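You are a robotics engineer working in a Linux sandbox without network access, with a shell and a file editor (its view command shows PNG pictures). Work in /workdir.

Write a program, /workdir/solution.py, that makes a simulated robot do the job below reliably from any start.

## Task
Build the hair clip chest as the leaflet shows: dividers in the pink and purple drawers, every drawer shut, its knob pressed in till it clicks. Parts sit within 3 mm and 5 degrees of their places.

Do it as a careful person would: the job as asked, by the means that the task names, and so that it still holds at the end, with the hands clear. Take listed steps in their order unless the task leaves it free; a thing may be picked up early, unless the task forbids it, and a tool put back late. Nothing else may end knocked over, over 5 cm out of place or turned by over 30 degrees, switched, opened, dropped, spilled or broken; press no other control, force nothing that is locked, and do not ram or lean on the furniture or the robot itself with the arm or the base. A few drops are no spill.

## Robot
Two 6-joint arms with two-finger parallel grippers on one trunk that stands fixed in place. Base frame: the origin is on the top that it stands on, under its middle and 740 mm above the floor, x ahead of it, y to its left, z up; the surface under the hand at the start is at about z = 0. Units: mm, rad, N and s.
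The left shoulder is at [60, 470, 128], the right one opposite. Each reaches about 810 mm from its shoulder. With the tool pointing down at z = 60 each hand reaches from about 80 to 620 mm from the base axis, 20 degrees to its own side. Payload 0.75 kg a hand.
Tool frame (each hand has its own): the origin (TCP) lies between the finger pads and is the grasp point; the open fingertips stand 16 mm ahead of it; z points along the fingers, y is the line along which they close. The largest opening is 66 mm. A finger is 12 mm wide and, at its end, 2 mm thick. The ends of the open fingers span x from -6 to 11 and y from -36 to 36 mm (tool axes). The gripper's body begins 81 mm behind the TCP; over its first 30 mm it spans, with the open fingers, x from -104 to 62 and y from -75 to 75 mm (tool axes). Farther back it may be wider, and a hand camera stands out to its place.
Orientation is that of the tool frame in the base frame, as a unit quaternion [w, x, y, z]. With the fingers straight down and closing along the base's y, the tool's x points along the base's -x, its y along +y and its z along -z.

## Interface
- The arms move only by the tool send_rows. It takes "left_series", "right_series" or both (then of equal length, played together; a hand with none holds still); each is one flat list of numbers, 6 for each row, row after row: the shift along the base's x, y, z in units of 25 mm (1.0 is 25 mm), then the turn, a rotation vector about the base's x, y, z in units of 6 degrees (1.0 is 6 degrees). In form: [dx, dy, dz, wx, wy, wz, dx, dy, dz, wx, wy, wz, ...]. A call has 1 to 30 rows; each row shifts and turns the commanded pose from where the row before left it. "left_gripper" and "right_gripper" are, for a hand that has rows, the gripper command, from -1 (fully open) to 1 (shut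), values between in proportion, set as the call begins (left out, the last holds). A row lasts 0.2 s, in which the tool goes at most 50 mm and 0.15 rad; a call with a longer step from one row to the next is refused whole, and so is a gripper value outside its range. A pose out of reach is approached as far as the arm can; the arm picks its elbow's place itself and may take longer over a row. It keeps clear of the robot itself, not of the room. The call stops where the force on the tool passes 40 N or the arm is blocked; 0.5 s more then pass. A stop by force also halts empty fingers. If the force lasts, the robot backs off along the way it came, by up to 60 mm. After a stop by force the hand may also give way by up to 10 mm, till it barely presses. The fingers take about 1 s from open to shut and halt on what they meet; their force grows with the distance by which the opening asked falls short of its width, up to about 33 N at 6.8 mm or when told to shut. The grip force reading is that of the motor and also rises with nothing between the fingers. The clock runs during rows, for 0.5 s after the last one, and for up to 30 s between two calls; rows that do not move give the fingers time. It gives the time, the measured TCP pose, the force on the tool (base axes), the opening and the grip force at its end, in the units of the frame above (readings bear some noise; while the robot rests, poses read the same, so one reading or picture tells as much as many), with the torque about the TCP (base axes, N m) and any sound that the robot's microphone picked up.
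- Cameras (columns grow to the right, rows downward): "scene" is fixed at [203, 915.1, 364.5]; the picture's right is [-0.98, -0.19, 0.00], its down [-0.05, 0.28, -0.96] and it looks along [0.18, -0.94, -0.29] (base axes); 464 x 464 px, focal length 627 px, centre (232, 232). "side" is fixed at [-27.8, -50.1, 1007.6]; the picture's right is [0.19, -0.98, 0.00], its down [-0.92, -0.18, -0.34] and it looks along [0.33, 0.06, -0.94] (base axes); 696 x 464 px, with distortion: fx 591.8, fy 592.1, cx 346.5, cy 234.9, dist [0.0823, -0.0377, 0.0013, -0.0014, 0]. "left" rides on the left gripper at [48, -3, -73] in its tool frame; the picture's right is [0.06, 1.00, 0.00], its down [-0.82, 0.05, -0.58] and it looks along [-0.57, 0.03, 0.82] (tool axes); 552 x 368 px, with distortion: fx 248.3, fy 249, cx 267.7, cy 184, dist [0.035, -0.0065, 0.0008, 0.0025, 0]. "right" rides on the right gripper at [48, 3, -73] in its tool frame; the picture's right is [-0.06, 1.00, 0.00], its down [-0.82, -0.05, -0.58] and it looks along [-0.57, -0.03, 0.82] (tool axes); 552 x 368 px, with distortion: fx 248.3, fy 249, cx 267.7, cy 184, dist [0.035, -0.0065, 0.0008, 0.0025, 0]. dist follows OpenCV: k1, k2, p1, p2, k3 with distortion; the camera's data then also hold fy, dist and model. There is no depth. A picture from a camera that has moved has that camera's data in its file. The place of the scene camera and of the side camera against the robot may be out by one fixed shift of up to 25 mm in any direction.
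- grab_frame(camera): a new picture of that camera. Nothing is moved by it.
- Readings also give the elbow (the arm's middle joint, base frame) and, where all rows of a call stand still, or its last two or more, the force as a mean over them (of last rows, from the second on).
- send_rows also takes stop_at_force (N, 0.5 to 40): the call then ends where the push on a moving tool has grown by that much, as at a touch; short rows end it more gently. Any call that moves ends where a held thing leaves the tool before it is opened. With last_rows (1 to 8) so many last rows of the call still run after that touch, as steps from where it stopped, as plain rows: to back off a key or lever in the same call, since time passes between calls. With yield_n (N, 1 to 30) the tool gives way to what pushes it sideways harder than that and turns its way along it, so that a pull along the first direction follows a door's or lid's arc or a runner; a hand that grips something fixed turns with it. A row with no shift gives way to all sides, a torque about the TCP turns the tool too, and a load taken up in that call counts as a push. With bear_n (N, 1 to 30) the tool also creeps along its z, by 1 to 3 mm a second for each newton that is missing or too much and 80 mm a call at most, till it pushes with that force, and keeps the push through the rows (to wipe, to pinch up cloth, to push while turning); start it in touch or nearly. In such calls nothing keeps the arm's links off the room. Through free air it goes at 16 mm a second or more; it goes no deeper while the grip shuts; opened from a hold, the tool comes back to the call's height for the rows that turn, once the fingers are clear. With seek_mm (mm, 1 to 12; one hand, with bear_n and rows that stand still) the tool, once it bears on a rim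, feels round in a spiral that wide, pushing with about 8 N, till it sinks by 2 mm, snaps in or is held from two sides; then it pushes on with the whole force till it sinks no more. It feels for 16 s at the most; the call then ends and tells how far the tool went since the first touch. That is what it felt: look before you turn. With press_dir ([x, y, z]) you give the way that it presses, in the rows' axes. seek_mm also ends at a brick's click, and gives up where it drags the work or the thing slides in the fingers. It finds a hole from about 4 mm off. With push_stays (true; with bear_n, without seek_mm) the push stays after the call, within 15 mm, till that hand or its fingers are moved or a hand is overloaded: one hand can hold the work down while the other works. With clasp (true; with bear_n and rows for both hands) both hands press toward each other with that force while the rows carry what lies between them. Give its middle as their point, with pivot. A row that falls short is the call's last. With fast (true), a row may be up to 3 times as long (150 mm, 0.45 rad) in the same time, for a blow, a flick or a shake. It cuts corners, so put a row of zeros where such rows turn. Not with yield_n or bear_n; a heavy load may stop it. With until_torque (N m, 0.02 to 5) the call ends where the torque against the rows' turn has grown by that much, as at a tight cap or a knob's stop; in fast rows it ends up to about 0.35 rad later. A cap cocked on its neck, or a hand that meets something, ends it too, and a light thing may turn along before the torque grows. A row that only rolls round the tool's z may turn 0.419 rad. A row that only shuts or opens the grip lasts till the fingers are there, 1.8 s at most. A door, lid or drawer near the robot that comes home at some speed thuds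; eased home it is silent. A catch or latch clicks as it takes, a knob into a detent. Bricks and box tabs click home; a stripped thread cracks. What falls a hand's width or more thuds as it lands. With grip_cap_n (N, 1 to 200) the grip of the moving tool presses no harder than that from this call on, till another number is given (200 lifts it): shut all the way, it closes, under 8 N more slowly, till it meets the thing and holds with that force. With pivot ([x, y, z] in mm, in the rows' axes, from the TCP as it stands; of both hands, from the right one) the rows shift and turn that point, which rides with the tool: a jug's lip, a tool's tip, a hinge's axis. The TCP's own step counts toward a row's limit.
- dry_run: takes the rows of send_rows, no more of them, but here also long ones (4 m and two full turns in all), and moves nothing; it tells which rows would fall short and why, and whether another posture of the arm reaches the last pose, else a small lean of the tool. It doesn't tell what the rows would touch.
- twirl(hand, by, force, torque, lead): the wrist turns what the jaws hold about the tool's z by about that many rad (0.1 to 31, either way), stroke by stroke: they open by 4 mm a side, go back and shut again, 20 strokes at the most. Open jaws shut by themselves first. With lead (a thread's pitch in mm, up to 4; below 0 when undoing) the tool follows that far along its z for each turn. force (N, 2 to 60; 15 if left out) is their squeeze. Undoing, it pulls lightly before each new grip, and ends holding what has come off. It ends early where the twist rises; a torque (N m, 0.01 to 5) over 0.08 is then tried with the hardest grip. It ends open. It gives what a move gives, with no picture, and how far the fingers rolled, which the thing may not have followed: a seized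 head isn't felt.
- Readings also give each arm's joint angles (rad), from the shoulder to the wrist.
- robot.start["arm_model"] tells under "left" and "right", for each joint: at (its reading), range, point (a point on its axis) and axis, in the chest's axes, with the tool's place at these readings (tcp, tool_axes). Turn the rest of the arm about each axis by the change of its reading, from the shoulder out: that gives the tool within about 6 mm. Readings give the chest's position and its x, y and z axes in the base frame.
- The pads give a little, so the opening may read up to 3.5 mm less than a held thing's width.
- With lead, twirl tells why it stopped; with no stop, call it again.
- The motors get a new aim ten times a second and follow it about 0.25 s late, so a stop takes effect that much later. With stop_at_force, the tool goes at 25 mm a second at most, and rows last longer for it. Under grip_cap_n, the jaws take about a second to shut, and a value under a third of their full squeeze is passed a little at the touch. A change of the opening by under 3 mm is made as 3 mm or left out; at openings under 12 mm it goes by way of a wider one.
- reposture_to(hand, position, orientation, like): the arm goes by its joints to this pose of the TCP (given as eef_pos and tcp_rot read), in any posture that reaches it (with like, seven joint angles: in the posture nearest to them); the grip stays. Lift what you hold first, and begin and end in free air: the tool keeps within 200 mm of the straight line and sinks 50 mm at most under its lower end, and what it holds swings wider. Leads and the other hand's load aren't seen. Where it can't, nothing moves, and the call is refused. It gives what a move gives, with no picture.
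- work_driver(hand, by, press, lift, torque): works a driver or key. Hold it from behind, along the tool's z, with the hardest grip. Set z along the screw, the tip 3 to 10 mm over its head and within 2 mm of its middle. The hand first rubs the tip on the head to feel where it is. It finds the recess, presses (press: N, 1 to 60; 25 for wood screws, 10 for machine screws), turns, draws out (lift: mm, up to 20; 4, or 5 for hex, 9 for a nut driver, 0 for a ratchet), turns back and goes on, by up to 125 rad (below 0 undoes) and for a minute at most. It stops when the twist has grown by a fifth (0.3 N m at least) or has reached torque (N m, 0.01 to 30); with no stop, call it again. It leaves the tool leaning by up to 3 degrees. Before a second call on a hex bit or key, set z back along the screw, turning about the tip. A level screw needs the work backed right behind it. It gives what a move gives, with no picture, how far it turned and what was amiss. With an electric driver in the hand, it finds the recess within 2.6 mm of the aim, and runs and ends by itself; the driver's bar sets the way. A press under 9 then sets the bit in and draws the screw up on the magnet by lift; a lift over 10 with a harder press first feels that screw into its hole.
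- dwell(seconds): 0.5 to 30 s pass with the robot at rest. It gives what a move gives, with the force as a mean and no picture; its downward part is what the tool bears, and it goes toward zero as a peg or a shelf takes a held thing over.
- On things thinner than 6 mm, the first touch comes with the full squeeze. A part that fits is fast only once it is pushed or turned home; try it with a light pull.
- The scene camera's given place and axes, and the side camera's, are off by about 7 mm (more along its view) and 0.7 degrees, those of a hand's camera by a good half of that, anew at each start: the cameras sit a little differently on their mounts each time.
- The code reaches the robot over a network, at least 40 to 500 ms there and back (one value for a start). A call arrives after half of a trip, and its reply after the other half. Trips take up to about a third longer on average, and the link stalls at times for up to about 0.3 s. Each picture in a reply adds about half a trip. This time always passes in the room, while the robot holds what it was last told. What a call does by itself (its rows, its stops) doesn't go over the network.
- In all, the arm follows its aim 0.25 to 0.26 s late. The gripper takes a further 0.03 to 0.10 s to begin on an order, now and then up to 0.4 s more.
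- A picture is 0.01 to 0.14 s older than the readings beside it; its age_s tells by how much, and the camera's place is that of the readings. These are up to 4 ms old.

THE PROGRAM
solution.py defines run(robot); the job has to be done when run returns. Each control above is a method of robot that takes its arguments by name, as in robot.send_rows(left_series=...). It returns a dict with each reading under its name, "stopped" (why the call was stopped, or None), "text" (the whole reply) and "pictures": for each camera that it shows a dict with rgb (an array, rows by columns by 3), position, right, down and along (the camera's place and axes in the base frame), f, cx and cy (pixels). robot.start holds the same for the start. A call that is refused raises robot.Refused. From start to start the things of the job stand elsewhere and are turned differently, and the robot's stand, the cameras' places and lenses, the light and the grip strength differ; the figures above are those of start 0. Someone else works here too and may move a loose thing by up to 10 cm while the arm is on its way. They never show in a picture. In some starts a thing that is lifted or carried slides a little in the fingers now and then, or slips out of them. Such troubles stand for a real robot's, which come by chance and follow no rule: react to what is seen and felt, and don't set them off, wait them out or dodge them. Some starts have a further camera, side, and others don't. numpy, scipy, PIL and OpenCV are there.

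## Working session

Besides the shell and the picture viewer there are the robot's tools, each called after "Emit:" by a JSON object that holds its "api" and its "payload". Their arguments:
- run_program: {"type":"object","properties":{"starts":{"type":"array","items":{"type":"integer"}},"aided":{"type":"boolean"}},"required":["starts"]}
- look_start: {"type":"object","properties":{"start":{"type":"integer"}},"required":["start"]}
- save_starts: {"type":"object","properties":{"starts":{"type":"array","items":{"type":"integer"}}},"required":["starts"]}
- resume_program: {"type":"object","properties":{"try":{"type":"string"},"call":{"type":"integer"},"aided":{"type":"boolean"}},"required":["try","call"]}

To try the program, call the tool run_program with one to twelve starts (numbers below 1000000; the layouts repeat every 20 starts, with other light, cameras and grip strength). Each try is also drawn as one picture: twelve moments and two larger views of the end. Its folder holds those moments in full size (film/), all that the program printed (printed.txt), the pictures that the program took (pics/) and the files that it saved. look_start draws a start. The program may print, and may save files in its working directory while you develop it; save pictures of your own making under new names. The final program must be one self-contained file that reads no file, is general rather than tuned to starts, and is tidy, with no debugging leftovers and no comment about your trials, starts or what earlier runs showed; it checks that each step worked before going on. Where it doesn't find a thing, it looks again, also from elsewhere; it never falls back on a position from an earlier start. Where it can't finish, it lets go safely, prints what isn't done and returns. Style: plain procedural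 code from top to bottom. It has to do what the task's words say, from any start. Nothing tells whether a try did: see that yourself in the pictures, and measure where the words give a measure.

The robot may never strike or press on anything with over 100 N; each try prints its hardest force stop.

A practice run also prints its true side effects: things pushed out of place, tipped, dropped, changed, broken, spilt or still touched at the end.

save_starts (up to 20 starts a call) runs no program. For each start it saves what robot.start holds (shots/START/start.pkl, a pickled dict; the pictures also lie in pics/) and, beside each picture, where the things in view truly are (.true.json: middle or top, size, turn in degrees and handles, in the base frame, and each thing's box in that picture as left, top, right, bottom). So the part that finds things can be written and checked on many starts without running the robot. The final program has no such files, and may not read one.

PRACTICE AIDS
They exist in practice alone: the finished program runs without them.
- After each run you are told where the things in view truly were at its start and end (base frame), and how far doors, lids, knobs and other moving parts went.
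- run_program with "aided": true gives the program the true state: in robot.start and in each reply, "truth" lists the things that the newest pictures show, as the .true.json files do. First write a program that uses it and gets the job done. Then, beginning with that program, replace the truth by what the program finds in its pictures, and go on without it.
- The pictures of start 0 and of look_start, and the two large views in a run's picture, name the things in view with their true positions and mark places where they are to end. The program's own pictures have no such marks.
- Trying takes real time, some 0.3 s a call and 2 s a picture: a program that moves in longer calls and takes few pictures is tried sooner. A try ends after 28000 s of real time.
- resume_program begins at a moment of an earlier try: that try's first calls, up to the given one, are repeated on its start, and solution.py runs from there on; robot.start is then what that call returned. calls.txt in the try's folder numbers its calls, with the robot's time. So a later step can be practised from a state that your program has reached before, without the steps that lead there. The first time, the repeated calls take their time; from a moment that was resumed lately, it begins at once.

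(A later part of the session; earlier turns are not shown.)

```bash
cd /workdir && cat src/g_steps.py dev/dbg.py dev/x3.py dev/x4.py
```

```text
# ---------------------------------------------------------------- the steps of the leaflet

def place_base(robot):
    """Slides the base to where both arms reach it, with its front toward the robot."""
    if not loose("base"):
        survey(robot, (265, 150, 380), "base")
    if not loose("base"):
        raise Trouble("the base is not to be seen")
    y = where("base")[1, 3]
    edges = np.array([corner[1] for name in known() if name != "base" for corner in bounds(parts[name]["kind"], where(name))])
    right, left = edges[edges < y].max(initial=y - 200), edges[edges > y].min(initial=y + 200)
    y, lane = min(max(0, right + 115), left - 113), (left + right) / 2
    spot = shift(318, y) @ spin(Z, -90 + 0.36 * min(y, 0))
    options = grasps((0, 0, PLINTH + STOREY - 16), (90, -90), (0, 15, -15, 25, -25))
    hand = min(arms, key=lambda hand: easiest(hand, options, where("base"), spot)[1])
    find(robot, hand, "base")
    pick(robot, hand, "base", choose_grasp(hand, "base", options, (0,), spot), 34)
    start, q = where("base"), true_joints(hand)
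    spot[2, 3] = start[2, 3]
    end = solve(hand, holding("base", spot))
    turn = np.degrees(end[5] - q[5]) * -jacobian(hand, q)[1][5, 5]
    turn += wrap(heading(spot) - heading(start) - turn)
    middle = (start[0, 3] + spot[0, 3]) / 2
    places = [shift(middle, lane, start[2, 3] + 6) @ spin(Z, heading(start) + turn * f) for f in (0, 1 / 3, 2 / 3, 1)]
    places = [start, shift(z=6) @ start] + places + [shift(z=6) @ spot]
    try:
        press(robot, hand, *[holding("base", T) for T in places], pace=12)
        beyond = pose(np.clip(spot[:3, 3] - where("base")[:3, 3], -15, 15) * (1, 1, 0)) @ places[-1]
        press(robot, hand, holding("base", places[-1]), holding("base", beyond), pace=5)
        press(robot, hand, holding("base", beyond), shift(z=start[2, 3] - where("base")[2, 3]) @ tool(hand), pace=5)
        log('  base', offset("base", spot), turn, hand)
    finally:
        put("base", shift(*where("base")[:2, 3], start[2, 3]) @ spin(Z, heading(where("base"))),
            sigmas(np.array([3, 3, 1]), np.array([0.3, 0.3, 2])))
        set_grip(robot, hand, 40)
        move(robot, hand, shift(z=70) @ tool(hand))
    set_grip(robot, hand, 66)
    must_see(robot, hand, "base")
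    if norm(offset("base", spot)) > 25 or abs(wrap(heading(where("base")) - heading(spot))) > 10:
        raise Trouble("the base did not follow")
    parts["base"]["built"] = True


def drawer_place(storey, side):
    """A shut drawer's pose in the axes of its storey."""
    return shift(31.5 * side, -2.0, 3.5 + PLINTH * (storey == "base"))


def put_drawer(robot, colour, storey, side):
    """Slides a drawer in as far as the fingers let it go."""
    hand, rear = "right", (0, 47, 10)

    def at(out, up=0.0):
        return where(storey) @ drawer_place(storey, side) @ shift(0, -out, up)

    name = fetch(robot, hand, colour, grasps((0, -34, 18), (90,), (0, 10, -10, 20)), (0,), 66, at(110), at(30))
    travel(robot, hand, holding(name, at(125, 20)))
    must_see(robot, hand, name, storey)
    arms[hand]["way_out"] = [holding(name, at(105, 3))]
    move(robot, hand, holding(name, at(105, 3)), holding(name, at(99, 2.5)), pace=8)
    work_in(robot, hand, name, lambda: at(95, 2.5), Y, [storey, name], rear)
    press(robot, hand, *[holding(name, at(out, up)) for out, up in ((90, 2.5), (80, 2), (30, 2), (28, -0.5))], pace=5)
    log('  slid', offset(name, at(28), rear), turn_of(inverse(at(0)) @ where(name)) * 57.3)
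    out = -offset(name, at(0))[1]
    if out > 38:
        raise Trouble(name + " sticks")
    set_grip(robot, hand, 66)
    attach(name, storey, drawer_place(storey, side) @ shift(y=-out), sigmas(np.array([0.4, 2, 0.3]), 0.4))
    arms[hand]["way_out"] = []
    return name


def shut_drawer(robot, name, storey, side):
    """Pushes the drawer home with the fingertips."""
    hand = "right"
    tip = shift(0, -47, 17) @ spin(Z, 90) @ spin(Y, -25) @ DOWN @ shift(2.3, 0, -15.5)

    def at(out, up=0.0):
        return where(storey) @ drawer_place(storey, side) @ shift(0, -out, up)

    sight_all(robot, hand, storey, name)
    out = -offset(name, at(0))[1]
    move(robot, hand, shift(z=30) @ tool(hand), at(out + 12, 32) @ tip, at(out + 8) @ tip, pace=10)
    set_grip(robot, hand, 24)
    press(robot, hand, at(out + 8) @ tip, at(min(out, 8)) @ tip, at(-2.5) @ tip, at(-2.5) @ tip, pace=4)
    log('  home', step_to(at(0) @ tip, tool(hand)))
    attach(name, storey, drawer_place(storey, side), sigmas(np.array([0.4, 1.5, 0.3]), 0.3))
    move(robot, hand, at(15) @ tip, at(15, 60) @ tip @ spin(Y, 25), pace=12)
    set_grip(robot, hand, 66)
    must_see(robot, hand, storey, name)
    log('  end', offset(name, at(0)), turn_of(inverse(at(0)) @ where(name)) * 57.3)
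    if offset(name, at(0))[1] < -2:
        raise Trouble(name + " is not shut")


def put_divider(robot, drawer, storey):
    """Leads a divider between the drawer's ribs and lets it slide down."""
    hand = "left"

    def at(z):
        return where(drawer) @ shift(0, SLOT_Y, z)

    name = fetch(robot, hand, "divider", grasps((0, 0, 25), (90,), (0, 10, 20, 30)), (0, 180), 62, at(12))
    travel(robot, hand, holding(name, at(56)))
    must_see(robot, hand, storey, drawer, name)
    arms[hand]["way_out"] = [holding(name, at(45))]
    move(robot, hand, holding(name, at(38)), pace=5)
    work_in(robot, hand, name, lambda: at(DRAWER_HEIGHT), -Z, [storey, drawer, name], push=4.5)
    work_in(robot, hand, name, lambda: at(26), -Z, [drawer, name])
    press(robot, hand, *[holding(name, at(z)) for z in (20.5, 16.5)])
    log('  in', offset(name, at(0)))
    set_grip(robot, hand, 62)
    attach(name, drawer, shift(0, SLOT_Y, 4), sigmas(np.array([0.7, 0.7, 3]), 1))
    arms[hand]["way_out"] = []
    return name


def seat_divider(robot, name, drawer, storey):
    """Checks that the divider stands on the drawer's floor, and presses it down if not."""
    hand = "left"
    home = where(drawer) @ shift(0, SLOT_Y, 3)
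    move(robot, hand, shift(z=home[2, 3] + 68 - tool(hand)[2, 3]) @ tool(hand), pace=8)
    seen = sight_all(robot, hand, storey, drawer, name)[-1]
    home = where(drawer) @ shift(0, SLOT_Y, 3)
    log('  end', seen, offset(name, home), turn_of(inverse(home) @ where(name)) * 57.3)
    if not seen or offset(name, home)[2] > 1.5:
        tip = tool(hand)
        tip[:3, 3] = carry(home, (0, 0, 28)) - tip[:3, :3] @ (3, 0, 15.5)
        set_grip(robot, hand, 16)
        move(robot, hand, shift(z=20) @ tip, pace=8)
        press(robot, hand, shift(z=20) @ tip, shift(z=-5) @ tip, pace=3)
        height = tool(hand)[2, 3] - tip[2, 3]
        log('  touch', height)
        move(robot, hand, shift(z=25) @ tip, pace=8)
        set_grip(robot, hand, 62)
        attach(name, drawer, shift(0, SLOT_Y, 3 + max(height, 0)), sigmas(0.7, 1))
        if abs(height) > 2.5:
            raise Trouble(name + " does not stand in its slot")


def put_on(robot, kind, storey):
    """Sets a tier or the top on the pegs of the storey below."""
    hand, seat = "left", shift(z=STOREY + PLINTH * (storey == "base"))

    def at(z):
        return where(storey) @ seat @ shift(z=z)

    if kind == "tier":
        name = fetch(robot, hand, kind, grasps((0, 0, STOREY - 14), (90,), (0, 10, 20, 30)), (0,), 30, at(0))
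    else:
        name = fetch(robot, hand, kind, grasps((0, 0, 30), (180,), (-20, -30)), (0, 180), 30, at(0))
    travel(robot, hand, holding(name, at(28) @ shift(x=-70)))
    if not sight_all(robot, hand, name, storey)[0]:
        raise Trouble(name + " can't be made out in the hand")
    arms[hand]["way_out"] = [holding(name, at(22))]
    move(robot, hand, holding(name, at(22)), holding(name, at(10)), pace=6)
    work_in(robot, hand, name, lambda: at(6), -Z, [name])
    press(robot, hand, *[holding(name, at(z)) for z in (0.5, -2)])
    bear(robot, hand, arms[hand]["q"], -2 * Z, -10 * Z)
    log('  home', offset(name, at(0)), turn_of(inverse(at(0)) @ where(name)) * 57.3)
    height = max(offset(name, at(0), (x, y, 0))[2] for x in (-64, 64) for y in (-46, 46))
    bear(robot, hand, arms[hand]["q"], -10 * Z, -1 * Z)
    if height > 3:
        raise Trouble(name + " does not go down")
    set_grip(robot, hand, 30)
    attach(name, storey, seat, sigmas(0.5, 0.4))
    arms[hand]["way_out"] = []
    return name


def check_on(robot, name, storey):
    """Lifts the hand away and checks that the tier or the top sits on the storey."""
    hand = "left"
    move(robot, hand, shift(z=where(name)[2, 3] + 90 - tool(hand)[2, 3]) @ tool(hand), pace=10)
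    set_grip(robot, hand, 66)
    must_see(robot, hand, name)
    place = where(storey) @ shift(z=STOREY + PLINTH * (storey == "base"))
    log('  end', offset(name, place), turn_of(inverse(place) @ where(name)) * 57.3)
    if norm(offset(name, place)) > 3:
        raise Trouble(name + " does not sit on " + storey)


def hold_down(robot):
    """Sets the right hand's fingertips on the front of the top and leans on it, so that the chest stands firm."""
    hand = "right"

    def at(z):
        return where("top") @ shift(0, -24, 10 + z) @ spin(Z, 90) @ spin(X, 25) @ spin(Y, 15) @ DOWN @ shift(2.3, 0, -15.5)

    make_way(robot, hand)
    set_grip(robot, hand, 66)
    travel(robot, hand, at(45))
    must_see(robot, hand, "top")
    set_grip(robot, hand, 0)
    move(robot, hand, at(6), pace=8)
    press(robot, hand, at(6), at(-3))
    push = -20 * Z - 3 * where("top")[:3, 1]
    reply = bear(robot, hand, arms[hand]["q"], push / 6, push)
    arms[hand]["leaning"] = push
    log('  held', step_to(at(0), tool(hand)), reply["right_ft_force"])


def put_knob(robot, drawer, storey):
    """Leads a knob's pin into the drawer's hole and presses, ever harder, till it clicks."""
    hand = "left"

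    def at(out):
        return where(drawer) @ shift(0, -47 - out, HOLE_HEIGHT) @ spin(X, 90) @ spin(Z, -70) @ shift(z=-0.7)

    def beside():
        return pose(where(storey)[:3, 0] * -(135 + offset(drawer, where(storey))[0])) @ at(18)

    if held(hand):
        set_down(robot, hand)
    if arms["right"]["leaning"] is None:
        hold_down(robot)
    name = fetch(robot, hand, "knob", grasps((0, 0, 16), (0,), (45, 52)), range(0, 360, 30), 30, at(0))
    if arms["right"]["leaning"] is None:
        hold_down(robot)
    travel(robot, hand, holding(name, beside()))
    arms[hand]["way_out"] = [holding(name, at(18)), holding(name, beside())]
    move(robot, hand, holding(name, at(18)))
    must_see(robot, hand, drawer)
    move(robot, hand, holding(name, at(5)), pace=6)
    sounds.clear()
    work_in(robot, hand, name, lambda: at(0), -Z, [drawer], push=5, depth=3.5, force=5)
    way, force = -at(0)[:3, 2], 5
    while not any("snap" in sound or "click" in sound for sound in sounds):
        if force > 28 or offset(name, at(0))[2] < -12:
            bear(robot, hand, arms[hand]["q"], force * way, 0 * way)
            raise Trouble(name + " does not click")
        reply = bear(robot, hand, arms[hand]["q"], force * way, (force + 3) * way)
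        force += 3
        log('  push', force, offset(name, at(0)), reply["left_ft_force"], reply["right_ft_force"])
    bear(robot, hand, arms[hand]["q"], force * way, 2 * way)
    set_grip(robot, hand, 30)
    attach(name, drawer, inverse(where(drawer)) @ at(-4.9), sigmas(0.5, 1))
    arms[hand]["way_out"] = [tool(hand) @ shift(z=-28), pose(beside()[:3, 3] - at(18)[:3, 3]) @ tool(hand) @ shift(z=-28)]
    return name


def check_knob(robot, name, drawer):
    """Draws the hand back and checks that the knob stays in its drawer."""
    hand = "left"
    if arms[hand]["way_out"]:
        back, aside = arms[hand]["way_out"]
        move(robot, hand, back, pace=10)
        seen = sight_all(robot, hand, drawer, name)
        log('  end', seen, offset(name, where(drawer)))
        move(robot, hand, aside)
        arms[hand]["way_out"] = []


# ---------------------------------------------------------------- the job

def attempt(robot, step, *arguments):
    """Carries a step out, trying again after trouble."""
    for tries_left in (4, 3, 2, 1, 0):
        try:
            return step(robot, *arguments)
        except (Trouble, robot.Refused) as trouble:
            print("Trouble:", trouble)
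            log('TROUBLE', trouble)
            recover(robot)
            if not tries_left:
                raise


def build(robot, to_do):
    """Goes through the leaflet, striking each finished stage off the list."""
    attempt(robot, survey, (265,))
    attempt(robot, place_base)
    storey, drawers = "base", []
    for colour in DRAWERS:
        pair = []
        for side in (-1, 1):
            pair.append(attempt(robot, put_drawer, colour, storey, side))
            attempt(robot, shut_drawer, pair[-1], storey, side)
        to_do.pop(0)
        if colour != "green":
            for drawer in pair:
                attempt(robot, seat_divider, attempt(robot, put_divider, drawer, storey), drawer, storey)
            to_do.pop(0)
        drawers += [(drawer, storey) for drawer in reversed(pair)]
        below, storey = storey, attempt(robot, put_on, "top" if colour == "pink" else "tier", storey)
        attempt(robot, check_on, storey, below)
        to_do.pop(0)
    for drawer, storey in drawers:
        attempt(robot, check_knob, attempt(robot, put_knob, drawer, storey), drawer)
    to_do.pop(0)


def clear_hands(robot):
    for hand in arms:
        if held(hand):
            set_down(robot, hand)
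    for hand in arms:
        park(robot, hand)


def run(robot):
    for state in (arms, parts, belief, sounds):
        state.clear()
    set_up_arms(robot.start)
    set_up_filter(robot.start)
    to_do = ["purple drawers", "their dividers", "first tier", "green drawers", "second tier", "pink drawers",
             "their dividers", "top", "knobs"]
    try:
        for hand in arms:
            take_command(robot, hand)
        build(robot, to_do)
    except (Trouble, robot.Refused):
        print("Not done:", ", ".join(to_do))
    try:
        attempt(robot, clear_hands)
    except (Trouble, robot.Refused):
        print("The hands could not be cleared.")
import pickle,time,sys
np.set_printoptions(precision=2,suppress=True,linewidth=200)
def bright(a):
    a=a.astype(float); return np.clip(255*(a/np.percentile(a,99.5))**0.8,0,255).astype(np.uint8)
def draw(view,fits,k=1.5,mask=True):
    im=cv2.resize(bright(view['rgb'][:,:,::-1]),None,fx=k,fy=k,interpolation=cv2.INTER_CUBIC)
    if mask:
        for c in cv2.findContours((~view['free']).astype(np.uint8),cv2.RETR_LIST,cv2.CHAIN_APPROX_SIMPLE)[0]: cv2.polylines(im,[(c*k).astype(np.int32)],True,(255,255,0))
    for f in fits:
        if not f: continue
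        for u,m in zip(f['pixels'],f['matched']): cv2.circle(im,tuple(np.round(((u+.5)*k-.5)*8).astype(int)),8,(0,255,0) if m>.4 else (0,0,255),-1,cv2.LINE_AA,3)
        cv2.putText(im,'%s %.2f'%(f['kind'][:3],f['quality']),tuple((f['pixels'].mean(0)*k-(30,0)).astype(int)),0,.45,(255,0,0),1,cv2.LINE_AA)
    return im
def sheet(ims,cols=2,path='/workdir/v/a.jpg'):
    ims=list(ims)+[ims[0]*0]*(-len(ims)%cols);cv2.imwrite(path,np.vstack([np.hstack(ims[i:i+cols]) for i in range(0,len(ims),cols)]))
def kind_of(n):
    for k in('base','tier','top','divider','purple','green','pink','knob'):
        if k in n: return k
def truth_pose(t): return shift(t['centre'][0],t['centre'][1],t['foot_top_z'][0])@spin(Z,t['yaw'])
def reset(s):
    arms.clear();parts.clear();belief.clear();set_up_arms(s);set_up_filter(s)

LOGF=[]
def log(*a):
    if not LOGF: LOGF.append(open('out.txt','w'))
    print(*a,file=LOGF[0],flush=True)
def snap(view,fits,name):
    cv2.imwrite(name+'.jpg',draw(view,fits))
def keep(view,name):
    pickle.dump(dict(pic={k:view[k] for k in('rgb','f','fy','cx','cy','dist','hand')},arms=arms,parts=parts,belief=belief),open(name+'.pkl','wb'))
def see_all(robot,h,name,kinds=('base','tier','purple','green','pink')):
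    v=look(robot,h);F=[];msg=''
    share=lambda n:in_view(v,carry(expect(h,n)[0],shape(parts[n]['kind'])['edges'][:,:3])).mean()
    for n in sorted(parts,key=lambda n:-share(n)):
        T=expect(h,n)[0]
        if share(n)<.35 or T[2,3]>380 or parts[n]['kind'] not in kinds: continue
        f=measure(v,n);F.append(f)
        if f:
            msg+=' %s %.2f (%.1f)'%(n,f['quality'],norm(carry(f['pose'],(0,0,20))-carry(T,(0,0,20))))
            if f['quality']>.6: absorb(h,n,f)
    log(name,h,msg);snap(v,F,name);keep(v,name);return v
def from_truth(s):
    c={}
    for t in sorted(s['truth'],key=lambda t:(round(t['centre'][0]/60),t['centre'][1])):
        k=kind_of(t['name']);c[k]=c.get(k,0)+1
        put(k+('' if k in('base','top') else str(c[k])),truth_pose(t),sigmas(np.array([7,7,.5]),np.array([.2,.2,2])),k)
NOTE=dict(view=None,fits={},n=0,save=True)
def note(view,name,slack,fit):
    if view is not NOTE['view']:
        NOTE.update(view=view,fits={},n=getattr(NOTE.get('robot'),'n',NOTE['n']+1))
        if NOTE['save']: keep(view,'%04d'%NOTE['n'])
    NOTE['fits'][name]=fit
    h=view['hand']
    log('    [%d %s] %s s%g'%(NOTE['n'],h[0],name,slack),'none' if not fit else 'q%.2f n%d chi%.0f'%(fit['quality'],fit['support'],surprise(h,name,fit)),step_to(expect(h,name)[0],fit['pose'])*[1,1,1,57,57,57] if fit else '')
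    if NOTE['save']: cv2.imwrite('%04d.jpg'%NOTE['n'],draw(view,NOTE['fits'].values()))
class Proxy:
    def __init__(s,r,n=0): s.r=r;s.n=n;s.start=r.start;s.Refused=r.Refused;NOTE['robot']=s;s.last=r.start;s.t=0
    def __getattr__(s,k):
        def f(**a):
            s.n+=1;x=getattr(s.r,k)(**a);s.last=x;s.t=x.get('t',s.t)
            if x.get('truth'): s.truth=x['truth']
            if x['stopped']: log('  STOP',s.n,x['stopped'])
            for l in x['text'].split('\n'):
                if l and k!='grab_frame' and not l.startswith(('t:','left_','right_','chest ','left joints allow','right joints allow','stops so far','stopped in')): log('  TEXT',s.n,l)
            return x
        return f
def checkpoint(robot,tag):
    log('== %s at call %d t=%.0f cpu=%.0f'%(tag,robot.n,robot.t,time.process_time()))
    pickle.dump(dict(arms=arms,parts=parts,belief=belief,n=robot.n),open('cp_%s.pk'%tag,'wb'))
def resume(robot,path):
    d=pickle.load(open(path,'rb'))
    for a,k in((arms,'arms'),(parts,'parts'),(belief,'belief')): a.clear();a.update(d[k])
    return Proxy(robot,d['n'])
RESUME=('027_start9',27)
UNTIL=None
class Halt(BaseException): pass
_attempt,_run,_take=attempt,run,take_command
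DONE=[];STEP=[0]
def attempt(robot,step,*a):
    k=STEP[0];STEP[0]+=1
    if k<len(DONE): return DONE[k]
    r=_attempt(robot,step,*a);DONE.append(r)
    log('== %d %s %s at call %d t=%.0f cpu=%.0f'%(k,step.__name__,r,robot.n,robot.t,time.process_time()))
    pickle.dump(dict(arms=arms,parts=parts,belief=belief,n=robot.n,done=DONE),open('cp_%d.pk'%k,'wb'))
    if k==UNTIL: raise Halt
    return r
def run(robot):
    try:
        if robot.start['t']>1:
            path='/workdir/runs/%s/cp_%d.pk'%RESUME
            robot=resume(robot,path);DONE.extend(pickle.load(open(path,'rb'))['done'])
            build(robot,list(range(9)));attempt(robot,clear_hands)
        else: _run(Proxy(robot))
    except Halt: pass
def watch_pose(T,azimuth,lean,distance):
    return T@spin(Z,-azimuth)@spin(Z,180)@spin(Y,-lean)@DOWN@pose(-PAD)@shift(x=18,z=-distance)
def run(robot):
    robot=resume(robot,'/workdir/runs/029_start17/cp_9.pk')
    hand,storey='left','base';seat=shift(z=STOREY+PLINTH)
    at=lambda z:where(storey)@seat@shift(z=z)
    name=fetch(robot,hand,'tier',grasps((0,0,STOREY-14),(90,),(0,10,20,30)),(0,),30,at(0))
    travel(robot,hand,holding(name,at(28)))
    sight_all(robot,hand,name)
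    move(robot,hand,holding(name,at(10)),pace=6)
    settle(robot,hand,holding(name,at(9)),0.45,carry(parts[name]['pose'],(0,0,0)))
    sight_all(robot,hand,name)
    rep=lambda s:log(s,offset(name,at(0)),turn_of(inverse(at(0))@where(name))*57.3)
    rep('blind')
    keepstate=pickle.dumps((arms,parts,belief))
    for az,lean,d in ((-15,60,150),(55,60,170)):
        W=watch_pose(at(5),az,lean,d)
        gap=np.linalg.norm(carry(W,np.vstack([BODY,*finger_points(FINGER_HULLS[0],66)]))[:,None]-carry(tool('left'),BODY),axis=2).min()
        log('watch',az,W[:3,3],strain('right',W),gap)
        if strain('right',W)==np.inf or gap<30: continue
        travel(robot,'right',W@shift(z=-50))
        move(robot,'right',W)
        log(sight_all(robot,'right',storey,name));rep('seen')
        if az<0: move(robot,'right',W@shift(z=-50));travel(robot,'right',PARK['right'])
    checkpoint(robot,'w')
    point=carry(parts[name]['pose'],(0,0,0))
    for k,(dx,dy) in enumerate(((0,0),(2,0),(0,2),(-2,-2),(0,0),(2,0),(0,2),(-2,-2))):
        move(robot,hand,holding(name,at(10)@shift(dx,dy)),pace=4)
        settle(robot,hand,holding(name,at(8.5)@shift(dx,dy)),0.45,point)
        rep('try %d'%k)
        press(robot,hand,holding(name,at(8.5)@shift(dx,dy)),holding(name,at(2)@shift(dx,dy)))
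        rep(' pressed')
        if offset(name,at(0))[2]>3.5:
            if k<4:
                s=np.arange(1,49)
                ring=[holding(name,at(1.5)@shift(dx+(1+r/14)*np.cos(r*np.pi/4),dy+(1+r/14)*np.sin(r*np.pi/4))) for r in s]
                for j in range(0,48,8):
                    press(robot,hand,*ring[max(j-1,0):j+8],pace=3);rep(' spiral %d'%j)
                    if offset(name,at(0))[2]<3.5: break
            else:
                r=robot.send_rows(left_series=[0.]*6*2,bear_n=8,seek_mm=5,press_dir=[0,0,-1]);take_readings(r);rep(' seek')
                take_readings(robot.send_rows(left_series=[0,0,.2,0,0,0]*6));take_command(robot,hand);rep(' up')
                continue
        here=offset(name,at(0))
        press(robot,hand,holding(name,at(here[2])@shift(*here[:2])),holding(name,at(-3)@shift(*here[:2])));rep(' home')
        sight_all(robot,'right',storey,name);rep(' home seen')
        here=offset(name,at(0))
        press(robot,hand,holding(name,at(-2)@shift(*here[:2])),holding(name,at(12)@shift(*here[:2])));rep(' lifted')
        sight_all(robot,'right',storey,name)
```

```bash
cd /workdir && ls runs | tail -12 && cat dev/brief.py dev/lib.py dev/show.py dev/zoom.py && grep '==' runs/029_start0/out.txt && grep '==' runs/029_start10/out.txt | tail -12
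```

```text
026_start17
026_start3
026_start9
027_start0
027_start9
028_start9
029_start0
029_start10
029_start17
029_start9
030_start17
031_start17
import sys,re,glob
d=glob.glob('/workdir/runs/%s*'%sys.argv[1])[0]
on=len(sys.argv)<3;line=''
for l in open(d+'/out.txt'):
    l=l.rstrip()
    if not on: on=l.startswith('== '+sys.argv[2]);continue
    if 'settle' in l: continue
    m=re.match(r'\s+\[(\d+) (.)\] ([\w ]+?) s(-?\d+) (none|q([\d.]+) n(\d+) chi(\d+))',l)
    if m:
        t=' %s%s:%s'%(m[3][:3]+m[3][-1]*m[3][-1].isdigit(),'' if m[4]=='0' else '/'+m[4],'-' if m[5]=='none' else m[6][1:]+('' if int(m[8])<15 else '!'+m[8]))
        if not line.startswith(' ['+m[1]+']'):
            if line: print(line)
            line=' ['+m[1]+']'
        line+=t
    else:
        if line: print(line);line=''
        print(re.sub(r' +',' ',l)[:220])
        if len(sys.argv)>3 and l.startswith('== '+sys.argv[3]): break
print(line)
import glob
for _f in sorted(glob.glob('/workdir/src/[a-y]_*.py'))+['/workdir/dev/dbg.py']: exec(compile(open(_f).read(),_f,'exec'))
def restore(path):
    d=pickle.load(open(path,'rb'))
    for a,k in((arms,'arms'),(parts,'parts'),(belief,'belief')): a.clear();a.update(d[k])
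    return make_view(d['pic']['hand'],d['pic'])
import sys,glob,cv2,numpy as np
d=glob.glob('/workdir/runs/%s*'%sys.argv[1])[0]
ims=[cv2.resize(cv2.imread('%s/%04d.jpg'%(d,int(n))),None,fx=.8,fy=.8,interpolation=cv2.INTER_AREA) for n in sys.argv[2:]]
for im,n in zip(ims,sys.argv[2:]): cv2.putText(im,n,(5,435),0,.6,(255,255,255),2)
ims+=[ims[0]*0]*(len(ims)%2)
cv2.imwrite('/workdir/v/a.jpg',np.vstack([np.hstack(ims[i:i+2]) for i in range(0,len(ims),2)]))
import sys,glob,cv2,numpy as np
d=glob.glob('/workdir/runs/%s*'%sys.argv[1])[0]
x0,y0,x1,y1,k,cols=[float(v) for v in sys.argv[2].split(',')]
ims=[cv2.resize(cv2.imread('%s/%04d.jpg'%(d,int(n)))[int(y0*1.5):int(y1*1.5),int(x0*1.5):int(x1*1.5)],None,fx=k/1.5,fy=k/1.5,interpolation=cv2.INTER_CUBIC) for n in sys.argv[3:]]
for im,n in zip(ims,sys.argv[3:]): cv2.putText(im,n,(5,20),0,.6,(255,255,255),2)
cols=int(cols);ims+=[ims[0]*0]*(-len(ims)%cols)
cv2.imwrite('/workdir/v/a.jpg',np.vstack([np.hstack(ims[i:i+cols]) for i in range(0,len(ims),cols)]))
== 0 survey None at call 17 t=42 cpu=11
== 1 place_base None at call 49 t=111 cpu=16
== 2 put_drawer purple 1 at call 72 t=157 cpu=17
== 3 shut_drawer None at call 79 t=173 cpu=18
== 4 put_drawer purple 2 at call 101 t=212 cpu=19
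== 5 shut_drawer None at call 108 t=228 cpu=19
== 6 put_divider divider 4 at call 138 t=280 cpu=21
== 7 seat_divider None at call 140 t=281 cpu=21
== 8 put_divider divider 3 at call 179 t=342 cpu=23
== 9 seat_divider None at call 181 t=343 cpu=23
== 10 put_on tier 1 at call 307 t=529 cpu=26
== 11 check_on None at call 310 t=533 cpu=27
== 12 put_drawer green 2 at call 334 t=578 cpu=28
== 13 shut_drawer None at call 341 t=594 cpu=28
== 14 put_drawer green 1 at call 361 t=631 cpu=29
== 15 shut_drawer None at call 368 t=647 cpu=30
== 16 put_on tier 2 at call 394 t=694 cpu=31
== 17 check_on None at call 397 t=698 cpu=31
== 18 put_drawer pink 1 at call 418 t=738 cpu=32
== 19 shut_drawer None at call 425 t=754 cpu=33
== 20 put_drawer pink 2 at call 449 t=797 cpu=34
== 21 shut_drawer None at call 456 t=813 cpu=34
== 22 put_divider divider 2 at call 487 t=865 cpu=35
== 23 seat_divider None at call 489 t=867 cpu=35
== 24 put_divider divider 1 at call 531 t=937 cpu=37
== 25 seat_divider None at call 533 t=939 cpu=37
== 26 put_on top at call 561 t=994 cpu=39
== 27 check_on None at call 564 t=998 cpu=39
== 28 put_knob knob 2 at call 598 t=1068 cpu=42
== 29 check_knob None at call 601 t=1074 cpu=42
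== 30 put_knob knob 6 at call 638 t=1143 cpu=45
== 31 check_knob None at call 641 t=1148 cpu=45
== 32 put_knob knob 3 at call 701 t=1248 cpu=48
== 33 check_knob None at call 704 t=1254 cpu=48
== 34 put_knob knob 5 at call 733 t=1310 cpu=50
== 35 check_knob None at call 736 t=1314 cpu=51
== 36 put_knob knob 1 at call 765 t=1370 cpu=52
== 37 check_knob None at call 768 t=1375 cpu=52
== 38 put_knob knob 4 at call 793 t=1428 cpu=54
== 39 check_knob None at call 796 t=1432 cpu=54
== 40 clear_hands None at call 801 t=1449 cpu=54
== 27 check_on None at call 554 t=1083 cpu=40
== 28 put_knob knob 1 at call 593 t=1168 cpu=43
== 29 check_knob None at call 596 t=1173 cpu=43
== 30 put_knob knob 6 at call 626 t=1241 cpu=46
== 31 check_knob None at call 629 t=1246 cpu=46
== 32 put_knob knob 3 at call 663 t=1318 cpu=49
== 33 check_knob None at call 666 t=1323 cpu=50
== 34 put_knob knob 2 at call 769 t=1535 cpu=56
== 35 check_knob None at call 772 t=1540 cpu=56
== 36 put_knob knob 4 at call 846 t=1671 cpu=59
== 37 check_knob None at call 849 t=1677 cpu=59
== 39 clear_hands None at call 975 t=2016 cpu=67
```

```bash
cd /workdir && python3 dev/brief.py 029_start0 9 12 | cut -c1-200 | head -90
```

```text
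 [184] tie1/-1:.89 tie2/-1:.88
 [186] tie1:.93
 [189] tie1:.81
 pick miss tier 1 [ 0.25 -0.25 0.39 0.1 0.19 -0.23]
 [196] tie1:.80 bas:.91
 [198] tie1:.83
 before [0.72 0.01 2.6 ] [ 0.13 -0.17 0.25]
 pressed [ 0.78 -0.11 -0.49]
 [206] tie1:.82!17
 before [0.25 0.3 2.29] [ 0.15 -0.2 -0.22]
 pressed [ 0.43 0.07 -0.44]
 [211] tie1:.79
 before [0.8 0.01 2.01] [ 0.11 0.06 -0.02]
 pressed [ 0.82 -0.6 -0.77]
 [219] tie1:.82
 before [-1.11 -0.16 1.37] [-0.08 0.13 0.15]
 pressed [ 1.2 -0.44 -2.7 ]
 home [ 1.45 -0.31 2.67] [ 0.07 -0.53 -0.27]
TROUBLE tier 1 does not go down
 [235] tie1:.77 bas:.93
 [237] tie1:.81
 before [0.67 0.88 3.73] [ 0.03 -0.04 -0.24]
 pressed [ 0.47 0.28 -0.7 ]
 [245] tie1:.80
 before [0.4 1.02 4.27] [ 0.26 -0.31 0.05]
 pressed [ 0.49 -0.01 -0.59]
 [253] tie1:.81
 before [1.56 0.39 3.65] [ 0.22 -0.29 0.12]
 pressed [ 0.78 -0.22 -0.87]
 [261] tie1:.82
 before [-0.75 0.24 2.48] [0.01 0. 0.16]
 pressed [ 0.97 -0.05 -3.33]
 home [ 1.14 -0. 2.43] [ 0.14 -0.64 -0.24]
TROUBLE tier 1 does not go down
 [274] tie1:.79 bas:.95
 [276] tie1:.80
 before [-0.67 0.13 2.19] [-0.16 0.07 -0.11]
 pressed [ 0.27 -0.15 -1.13]
 [284] tie1:.83
 before [-0.31 0.03 2.62] [-0.04 0.23 -0.11]
 pressed [ 0.28 -0.2 -1.45]
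 [290] tie1:.82
 before [0.48 0.13 2.45] [ 0.26 -0.22 -0. ]
 pressed [ 0.36 -0.31 -1.26]
 [298] tie1:.80
 before [-0.87 0.02 2.68] [-0.17 0.11 0.11]
 pressed [-0.4 -0.52 -6.34]
 home [ 0.18 -0.42 -0.43] [ 0.07 -0.35 0.04]
== 10 put_on tier 1 at call 307 t=529 cpu=26
 [310] tie1:.90
 end [-0.23 -0.24 0.07] [-0.08 -0.05 0.03]
== 11 check_on None at call 310 t=533 cpu=27
 [313] gre2/-1:.91
 [315] gre2:.88
 [317] gre2:.83
 pick miss green 2 [ 0.12 0. 0.48 -0.27 -0.11 0.13]
 [324] gre2:.83 tie1:.85
 [326] tie1:.82 gre2:.82
 before [-0.37 -2.51 0.83] [ 0.11 -0.17 0.08]
 pressed [ 0.06 5.23 -1.43]
 slid [ 0.07 -1.24 0.06] [0.16 0.23 0.09]
== 12 put_drawer green 2 at call 334 t=578 cpu=28
```

```bash
cd /workdir && cat dev/x5.py && python3 dev/brief.py 031_start17 | cut -c1-150 | head -120
```

```text
def run(robot):
    robot=resume(robot,'/workdir/runs/030_start17/cp_w.pk')
    NOTE['save']=False
    hand,storey,name='left','base','tier 1';seat=shift(z=STOREY+PLINTH)
    at=lambda z:where(storey)@seat@shift(z=z)
    def rep(s): log('R',s,offset(name,at(0)),turn_of(inverse(at(0))@where(name))*57.3)
    rng=np.random.default_rng(1)
    for k in range(22):
        dx,dy=rng.uniform(-1.5,1.5,2)+.3
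        point=carry(parts[name]['pose'],(0,0,0))
        move(robot,hand,holding(name,at(11)@shift(dx,dy)),pace=4)
        sight_all(robot,'right',storey,name)
        settle(robot,hand,holding(name,at(8.5)@shift(dx,dy)),0.45,point)
        sight_all(robot,'right',storey,name)
        rep('try %d'%k)
        T=tool(hand);down=offset(name,at(0))[2]
        press(robot,hand,T,shift(z=3-down)@T);rep(' pressed')
        f=0
        for force in (8,15):
            if offset(name,at(0))[2]>3:
                bear(robot,hand,arms[hand]['q'],-f*Z,-force*Z);f=force;rep(' bear%d'%force)
        if offset(name,at(0))[2]>3:
            C=solve(hand,arms[hand]['command'],arms[hand]['q'])
            send(robot,hand,[C+np.eye(6)[5]*a for a in (.02,.04,.04,0,-.04,-.04,0,.04,.04,0,-.04,-.04,0,0)]);rep(' wiggle')
        if offset(name,at(0))[2]<3:
            bear(robot,hand,arms[hand]['q'],-f*Z,-10*Z);f=10;rep(' home')
        sight_all(robot,'right',storey,name);rep(' seen')
        bear(robot,hand,arms[hand]['q'],-f*Z,0*Z)
        T=tool(hand);press(robot,hand,T,shift(z=13-offset(name,at(0))[2])@T)
        sight_all(robot,'right',storey,name)
 [200] bas:.72 tie1:.75
 [206] bas:.71 tie1:.74
R try 0 [0.65 1.83 8.83] [ 0.04 -0.09 0.15]
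R pressed [1.01 2.31 5.47] [ 0.3 -0.21 0.08]
R bear8 [1.01 2.24 5.33] [ 0.39 -0.36 -0.01]
R bear15 [0.78 1.93 5.21] [ 0.49 -0.43 -0.11]
R wiggle [-0.52 -1.34 -1.33] [-0.36 0.3 -0.15]
R home [-0.65 -1.41 -1.27] [-0.36 0.25 -0.13]
 [212] bas:.74 tie1:.71!18
R seen [-0.62 -0.34 0.14] [-0.24 0.09 -0.02]
 [215] bas:.66 tie1:.73
 [217] bas:.66 tie1:.75
 [223] bas:.69 tie1:.73
R try 1 [-0.35 2.49 8.28] [ 0.28 -0.16 -0.19]
R pressed [-0.75 2.95 5.16] [ 0.54 -0.2 0.13]
R bear8 [-0.43 2.88 4.89] [ 0.59 -0.29 0.18]
R bear15 [-0.4 2.89 4.94] [ 0.69 -0.32 0.12]
R wiggle [-0.67 2.33 4.71] [ 0.56 -0.16 -0.13]
 [228] bas:.71 tie1:.75!29
 moved tier 1 0
R seen [-0.82 2.74 5.63] [ 0.04 -0.04 -0.11]
 [231] bas:.66 tie1:.74
 [233] bas:.72 tie1:.75
 [236] bas:.73 tie1:.73
R try 2 [-0.31 -0.02 8.24] [-0.01 0.08 0.13]
R pressed [-0.5 0.07 5.88] [0.11 0.11 0.01]
R bear8 [-0.7 -1.27 4.98] [-0.2 0.13 0.17]
R bear15 [-0.89 -1.33 4.92] [-0.18 0.16 0.28]
R wiggle [-0.91 -1.91 4.78] [-0.4 0.18 0.17]
 [241] bas:.73 tie1:.73
R seen [-0.76 -1.54 5.19] [-0.29 0.11 0.25]
 [244] bas:.63 tie1:.74
 [246] bas:.64 tie1:.73
 [252] bas:.70 tie1:.74
R try 3 [ 1.61 -0.17 8.81] [ 0.06 -0.34 0.1 ]
R pressed [1.93 0.57 5.27] [ 0.23 -0.42 0.01]
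R bear8 [2.18 0.65 5.32] [ 0.51 -0.65 -0.26]
R bear15 [2.31 0.62 5.26] [ 0.65 -0.69 -0.35]
R wiggle [ 1.75 -0.25 4.97] [ 0.58 -0.53 -0.55]
 [257] bas:.72 tie1:.73!53
 moved tier 1 0
R seen [ 1.45 -0.18 5.67] [-0.03 -0.07 -0.16]
 [260] bas:.67 tie1:.75
 [262] bas:.71 tie1:.72
 [265] bas:.74 tie1:.73
R try 4 [ 0.31 -1.22 8.78] [-0.04 0.06 0.09]
R pressed [ 1.45 -0.29 5.31] [ 0.28 -0.15 0.06]
R bear8 [ 1.4 -0.39 5.25] [ 0.28 -0.15 -0.02]
R bear15 [ 1.46 -0.45 5.25] [ 0.33 -0.16 -0.1 ]
R wiggle [ 1.43 -0.85 5.2 ] [ 0.35 -0.07 -0.44]
 [270] bas:.73 tie1:.71
R seen [ 1.34 -0.49 5.65] [ 0.28 -0.11 -0.35]
 [273] bas:.69 tie1:.74
 [275] bas:.67 tie1:.76
 [278] bas:.69 tie1:.74
R try 5 [1.21 0.71 8.85] [ 0.11 -0.01 -0.06]
R pressed [1.07 0.85 5.61] [ 0.16 0.07 -0.22]
R bear8 [1.19 0.82 5.53] [ 0.21 0.04 -0.19]
R bear15 [-1.62 -1.17 -0.75] [-0.39 0.55 0.13]
R home [-1.58 -1.2 -0.81] [-0.36 0.48 0.1 ]
 [283] bas:.75 tie1:.70!24
 moved tier 1 0
R seen [-0.9 -0.4 -0.55] [-0.12 0.04 0.01]
 [286] bas:.70 tie1:.73
 [288] bas:.67 tie1:.73
 [293] bas:.64 tie1:.73
R try 6 [-0.02 1.6 9.29] [ 0.1 -0.13 -0.07]
R pressed [0.51 1.6 6.26] [ 0.15 -0.2 0.03]
R bear8 [-0.8 -0.32 3.32] [-0.33 0.01 0.13]
R bear15 [-1.68 -1.53 -0.64] [-0.64 0.22 0.25]
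R home [-1.76 -1.63 -0.59] [-0.65 0.28 0.22]
 [298] bas:.75!16 tie1:.70!48
 moved tier 1 1
R seen [-0.81 -0.39 -0.61] [-0.02 -0.08 -0.1 ]
 [301] bas:.66 tie1:.73
 [303] bas:.65 tie1:.71
 [309] bas:.71 tie1:.74
R try 7 [-0.13 0.16 8.71] [-0.04 0.12 0.11]
R pressed [0.74 0.93 4.86] [ 0.2 -0.05 -0.03]
R bear8 [-0.52 -0.62 1.12] [-0.2 0.19 -0.02]
R home [-0.82 -0.92 -0.85] [-0.29 0.28 0.02]
 [313] bas:.73 tie1:.70
R seen [-0.62 -0.61 -0.22] [-0.19 0.16 0. ]
 [316] bas:.69 tie1:.73
 [318] bas:.71 tie1:.73
 [320] bas:.68 tie1:.74
R try 8 [-0.73 0.03 8.78] [-0.13 0.24 -0.03]
R pressed [-0.77 -0.3 2.68] [ 0.04 0.14 -0.03]
R home [-0.68 -0.62 0.54] [ 0.02 0.03 -0.03]
 [323] bas:.74 tie1:.70
R seen [-0.74 -0.41 0.76] [ 0.04 -0.01 -0.01]
 [326] bas:.66 tie1:.71
 [328] bas:.69 tie1:.71
 [334] bas:.68 tie1:.73
R try 9 [-0.26 -1.32 8.89] [ 0.07 -0.14 0.02]
R pressed [ 0.03 -0.63 4.98] [ 0.34 -0.24 -0.13]
R bear8 [-0.38 -0.63 4.4 ] [ 0.3 -0.23 -0.09]
R bear15 [-1.82 -1.9 -0.72] [-0.11 0.09 0.03]
R home [-1.82 -1.9 -0.72] [-0.11 0.09 0.03]
 [339] bas:.75!27
 moved base 0
 [339] tie1:.71
R seen [-0.72 -0.54 -0.55] [-0.15 0.11 0.09]
 [342] bas:.65 tie1:.73
 [344] bas:.68 tie1:.72
 [350] bas:.73 tie1:.73
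R try 10 [ 0.46 -0.65 8.01] [ 0.01 -0.06 -0.24]
R pressed [ 0.69 -0.33 4.87] [ 0.25 -0.14 -0.3 ]
R bear8 [-0.59 -0.42 2.85] [ 0.13 -0. -0.12]
R home [-0.79 -0.74 0.85] [ 0.14 -0.01 -0.12]
 [354] bas:.73 tie1:.70
R seen [-0.94 -0.16 1.39] [ 0.15 -0.03 -0.02]
 [357] bas:.63 tie1:.74
 [359] bas:.65 tie1:.72
 [365] bas:.71 tie1:.72
R try 11 [0.94 2.04 9.45] [ 0.1 0.06 -0.04]
R pressed [1.2 2.31 4.98] [ 0.25 0.08 -0.13]
R bear8 [1.01 2.29 5. ] [ 0.35 0.1 -0.18]
R bear15 [1.01 2.01 4.91] [ 0.47 -0.11 -0.32]
R wiggle [-1.06 -1.29 -1.91] [-0.42 0.76 -0.17]
```

```bash
cd /workdir && python3 dev/brief.py 029_start10 27 35 | cut -c1-170 | head -150
```

```text
 [557] top:.94
 held [ 8.75 -2.41 2.59 0. 0.01 -0.01] [0.9, 3.1, 19.2]
 [563] kno1/-1:.94 kno2/-1:.93 kno3/-1:.87 kno4/-1:.92 kno5/-1:.88
 [566] kno1:.89
 [569] kno1:.86
 pick miss knob 1 [-1.02 0.57 -0.51 -0.23 -0.1 0.17]
 [581] pur2:.83
 [583] pur2:.85
 before [0.38 0.97 4.43] [ 0.05 -0.06 0.21]
 pressed [-0.15 0.11 -4.36]
 TEXT 591 heard: snap
 push 8 [-1.11 0.12 -5.39] [-7.3, -1.0, -2.8] [0.9, 0.1, 22.0]
== 28 put_knob knob 1 at call 593 t=1168 cpu=43
 [595] pur2:.86 pur2/3:- pur2/9:- kno1:.78
 end [False, True] [ -0.01 -41.06 17.14]
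== 29 check_knob None at call 596 t=1173 cpu=43
 [600] kno2/-1:.90 kno3/-1:.86 kno4/-1:.94 kno5/-1:.91 kno6/-1:.91
 [603] kno6:.91
 [606] kno6:.93
 pick miss knob 6 [-0.13 0.3 -0.15 0.16 0.11 0.25]
 [614] pur1:.84
 [616] pur1:.81
 before [-0.24 2.24 2.75] [ 0.23 -0.01 0.36]
 pressed [-0.09 0.1 -5.12]
 TEXT 624 heard: snap
 push 8 [-1.52 -0.28 -6.45] [-7.4, 4.4, -2.9] [0.1, 0.4, 21.6]
== 30 put_knob knob 6 at call 626 t=1241 cpu=46
 [628] pur1:.51 pur1/3:.66 kno6:.86
 end [True, True] [ -0.14 -41.39 16.95]
== 31 check_knob None at call 629 t=1246 cpu=46
 [633] kno2/-1:.93 kno3/-1:.92 kno4/-1:.90 kno5/-1:.93
 [636] kno3:.89
 [639] kno3:.88
 pick miss knob 3 [-0.24 -0.35 0.75 -0.13 0.18 0.35]
 [646] gre2:.57 gre2/3:.57 gre2/9:.57
 [648] gre2:.62 gre2/3:.59 gre2/9:.59
 before [-0.15 0.05 2.29] [0.01 0.2 0.03]
 pressed [1.74 1.09 0.12]
 [654] gre2:.48 gre2/3:.49 gre2/9:.49
 before [-1.03 1.81 2.43] [0.17 0.41 0.71]
 TEXT 661 heard: snap
 pressed [-1.41 0.57 -4.92]
== 32 put_knob knob 3 at call 663 t=1318 cpu=49
 [665] gre2:.56 gre2/3:.88 gre2/9:.87!29 kno3:.90
 end [True, True] [ -0.01 -41.06 17.15]
== 33 check_knob None at call 666 t=1323 cpu=50
 [670] kno2/-1:.90 kno4/-1:.91 kno5/-1:.91
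 [672] kno4:.88
 [675] kno4:.85
 pick miss knob 4 [ 0.13 -0.4 0.31 0.37 -0.07 -0.34]
 [684] gre1:.53 gre1/3:.58 gre1/9:.56
 [686] gre1:.87
 before [ 0.04 -0.15 2.64] [-0.07 0.05 0.06]
 pressed [0.65 4.46 0.29]
 [693] gre1:.47 gre1/3:.47 gre1/9:.47
 before [-0.36 0.19 2.14] [-0.23 -0.16 0.01]
 pressed [-0.15 0.63 -2.21]
 [702] gre1:.65 gre1/3:.65
 before [-0.72 1.68 2.04] [0.23 0.15 0.27]
 pressed [ 2.55 1.1 -0.61]
 [711] gre1:.89
 before [-0.49 -0.88 1.55] [-0.17 -0.1 -0.1 ]
 pressed [ 1.67 1.61 -0.05]
 [720] gre1:.49 gre1/3:.52 gre1/9:.53
 before [ 1.25 -2.9 3.93] [ 0.01 -0.11 -0.37]
TROUBLE knob 4 does not go in
 [736] kno2/-1:.95 kno4/-1:.91 kno5/-1:.88
 [739] kno2:.84
 [742] kno2:.90
 pick miss knob 2 [-0.2 -0.31 0.55 0.07 0.11 -0.24]
 [749] gre1:.65 gre1/3:.65
 [751] gre1:.54 gre1/3:.53 gre1/9:.53
 before [-0.32 -0.15 2.48] [0.04 0.25 0.91]
 pressed [ 0.99 4.81 -0.55]
 [760] gre1:.46 gre1/3:.65 gre1/9:.67
 before [-1.88 1.94 1.63] [-0.12 0.29 0.8 ]
 TEXT 767 heard: snap
 pressed [-0.67 1.25 -5.24]
== 34 put_knob knob 2 at call 769 t=1535 cpu=56
 [771] gre1:.57 gre1/3:.58 gre1/9:.75!30 kno2:.93
 end [True, True] [ 0.19 -41.31 17.14]
== 35 check_knob None at call 772 t=1540 cpu=56
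```

```bash
cd /workdir && python3 dev/show.py 029_start10 583 648 693 809 665 870
```

```text
(no output)
```

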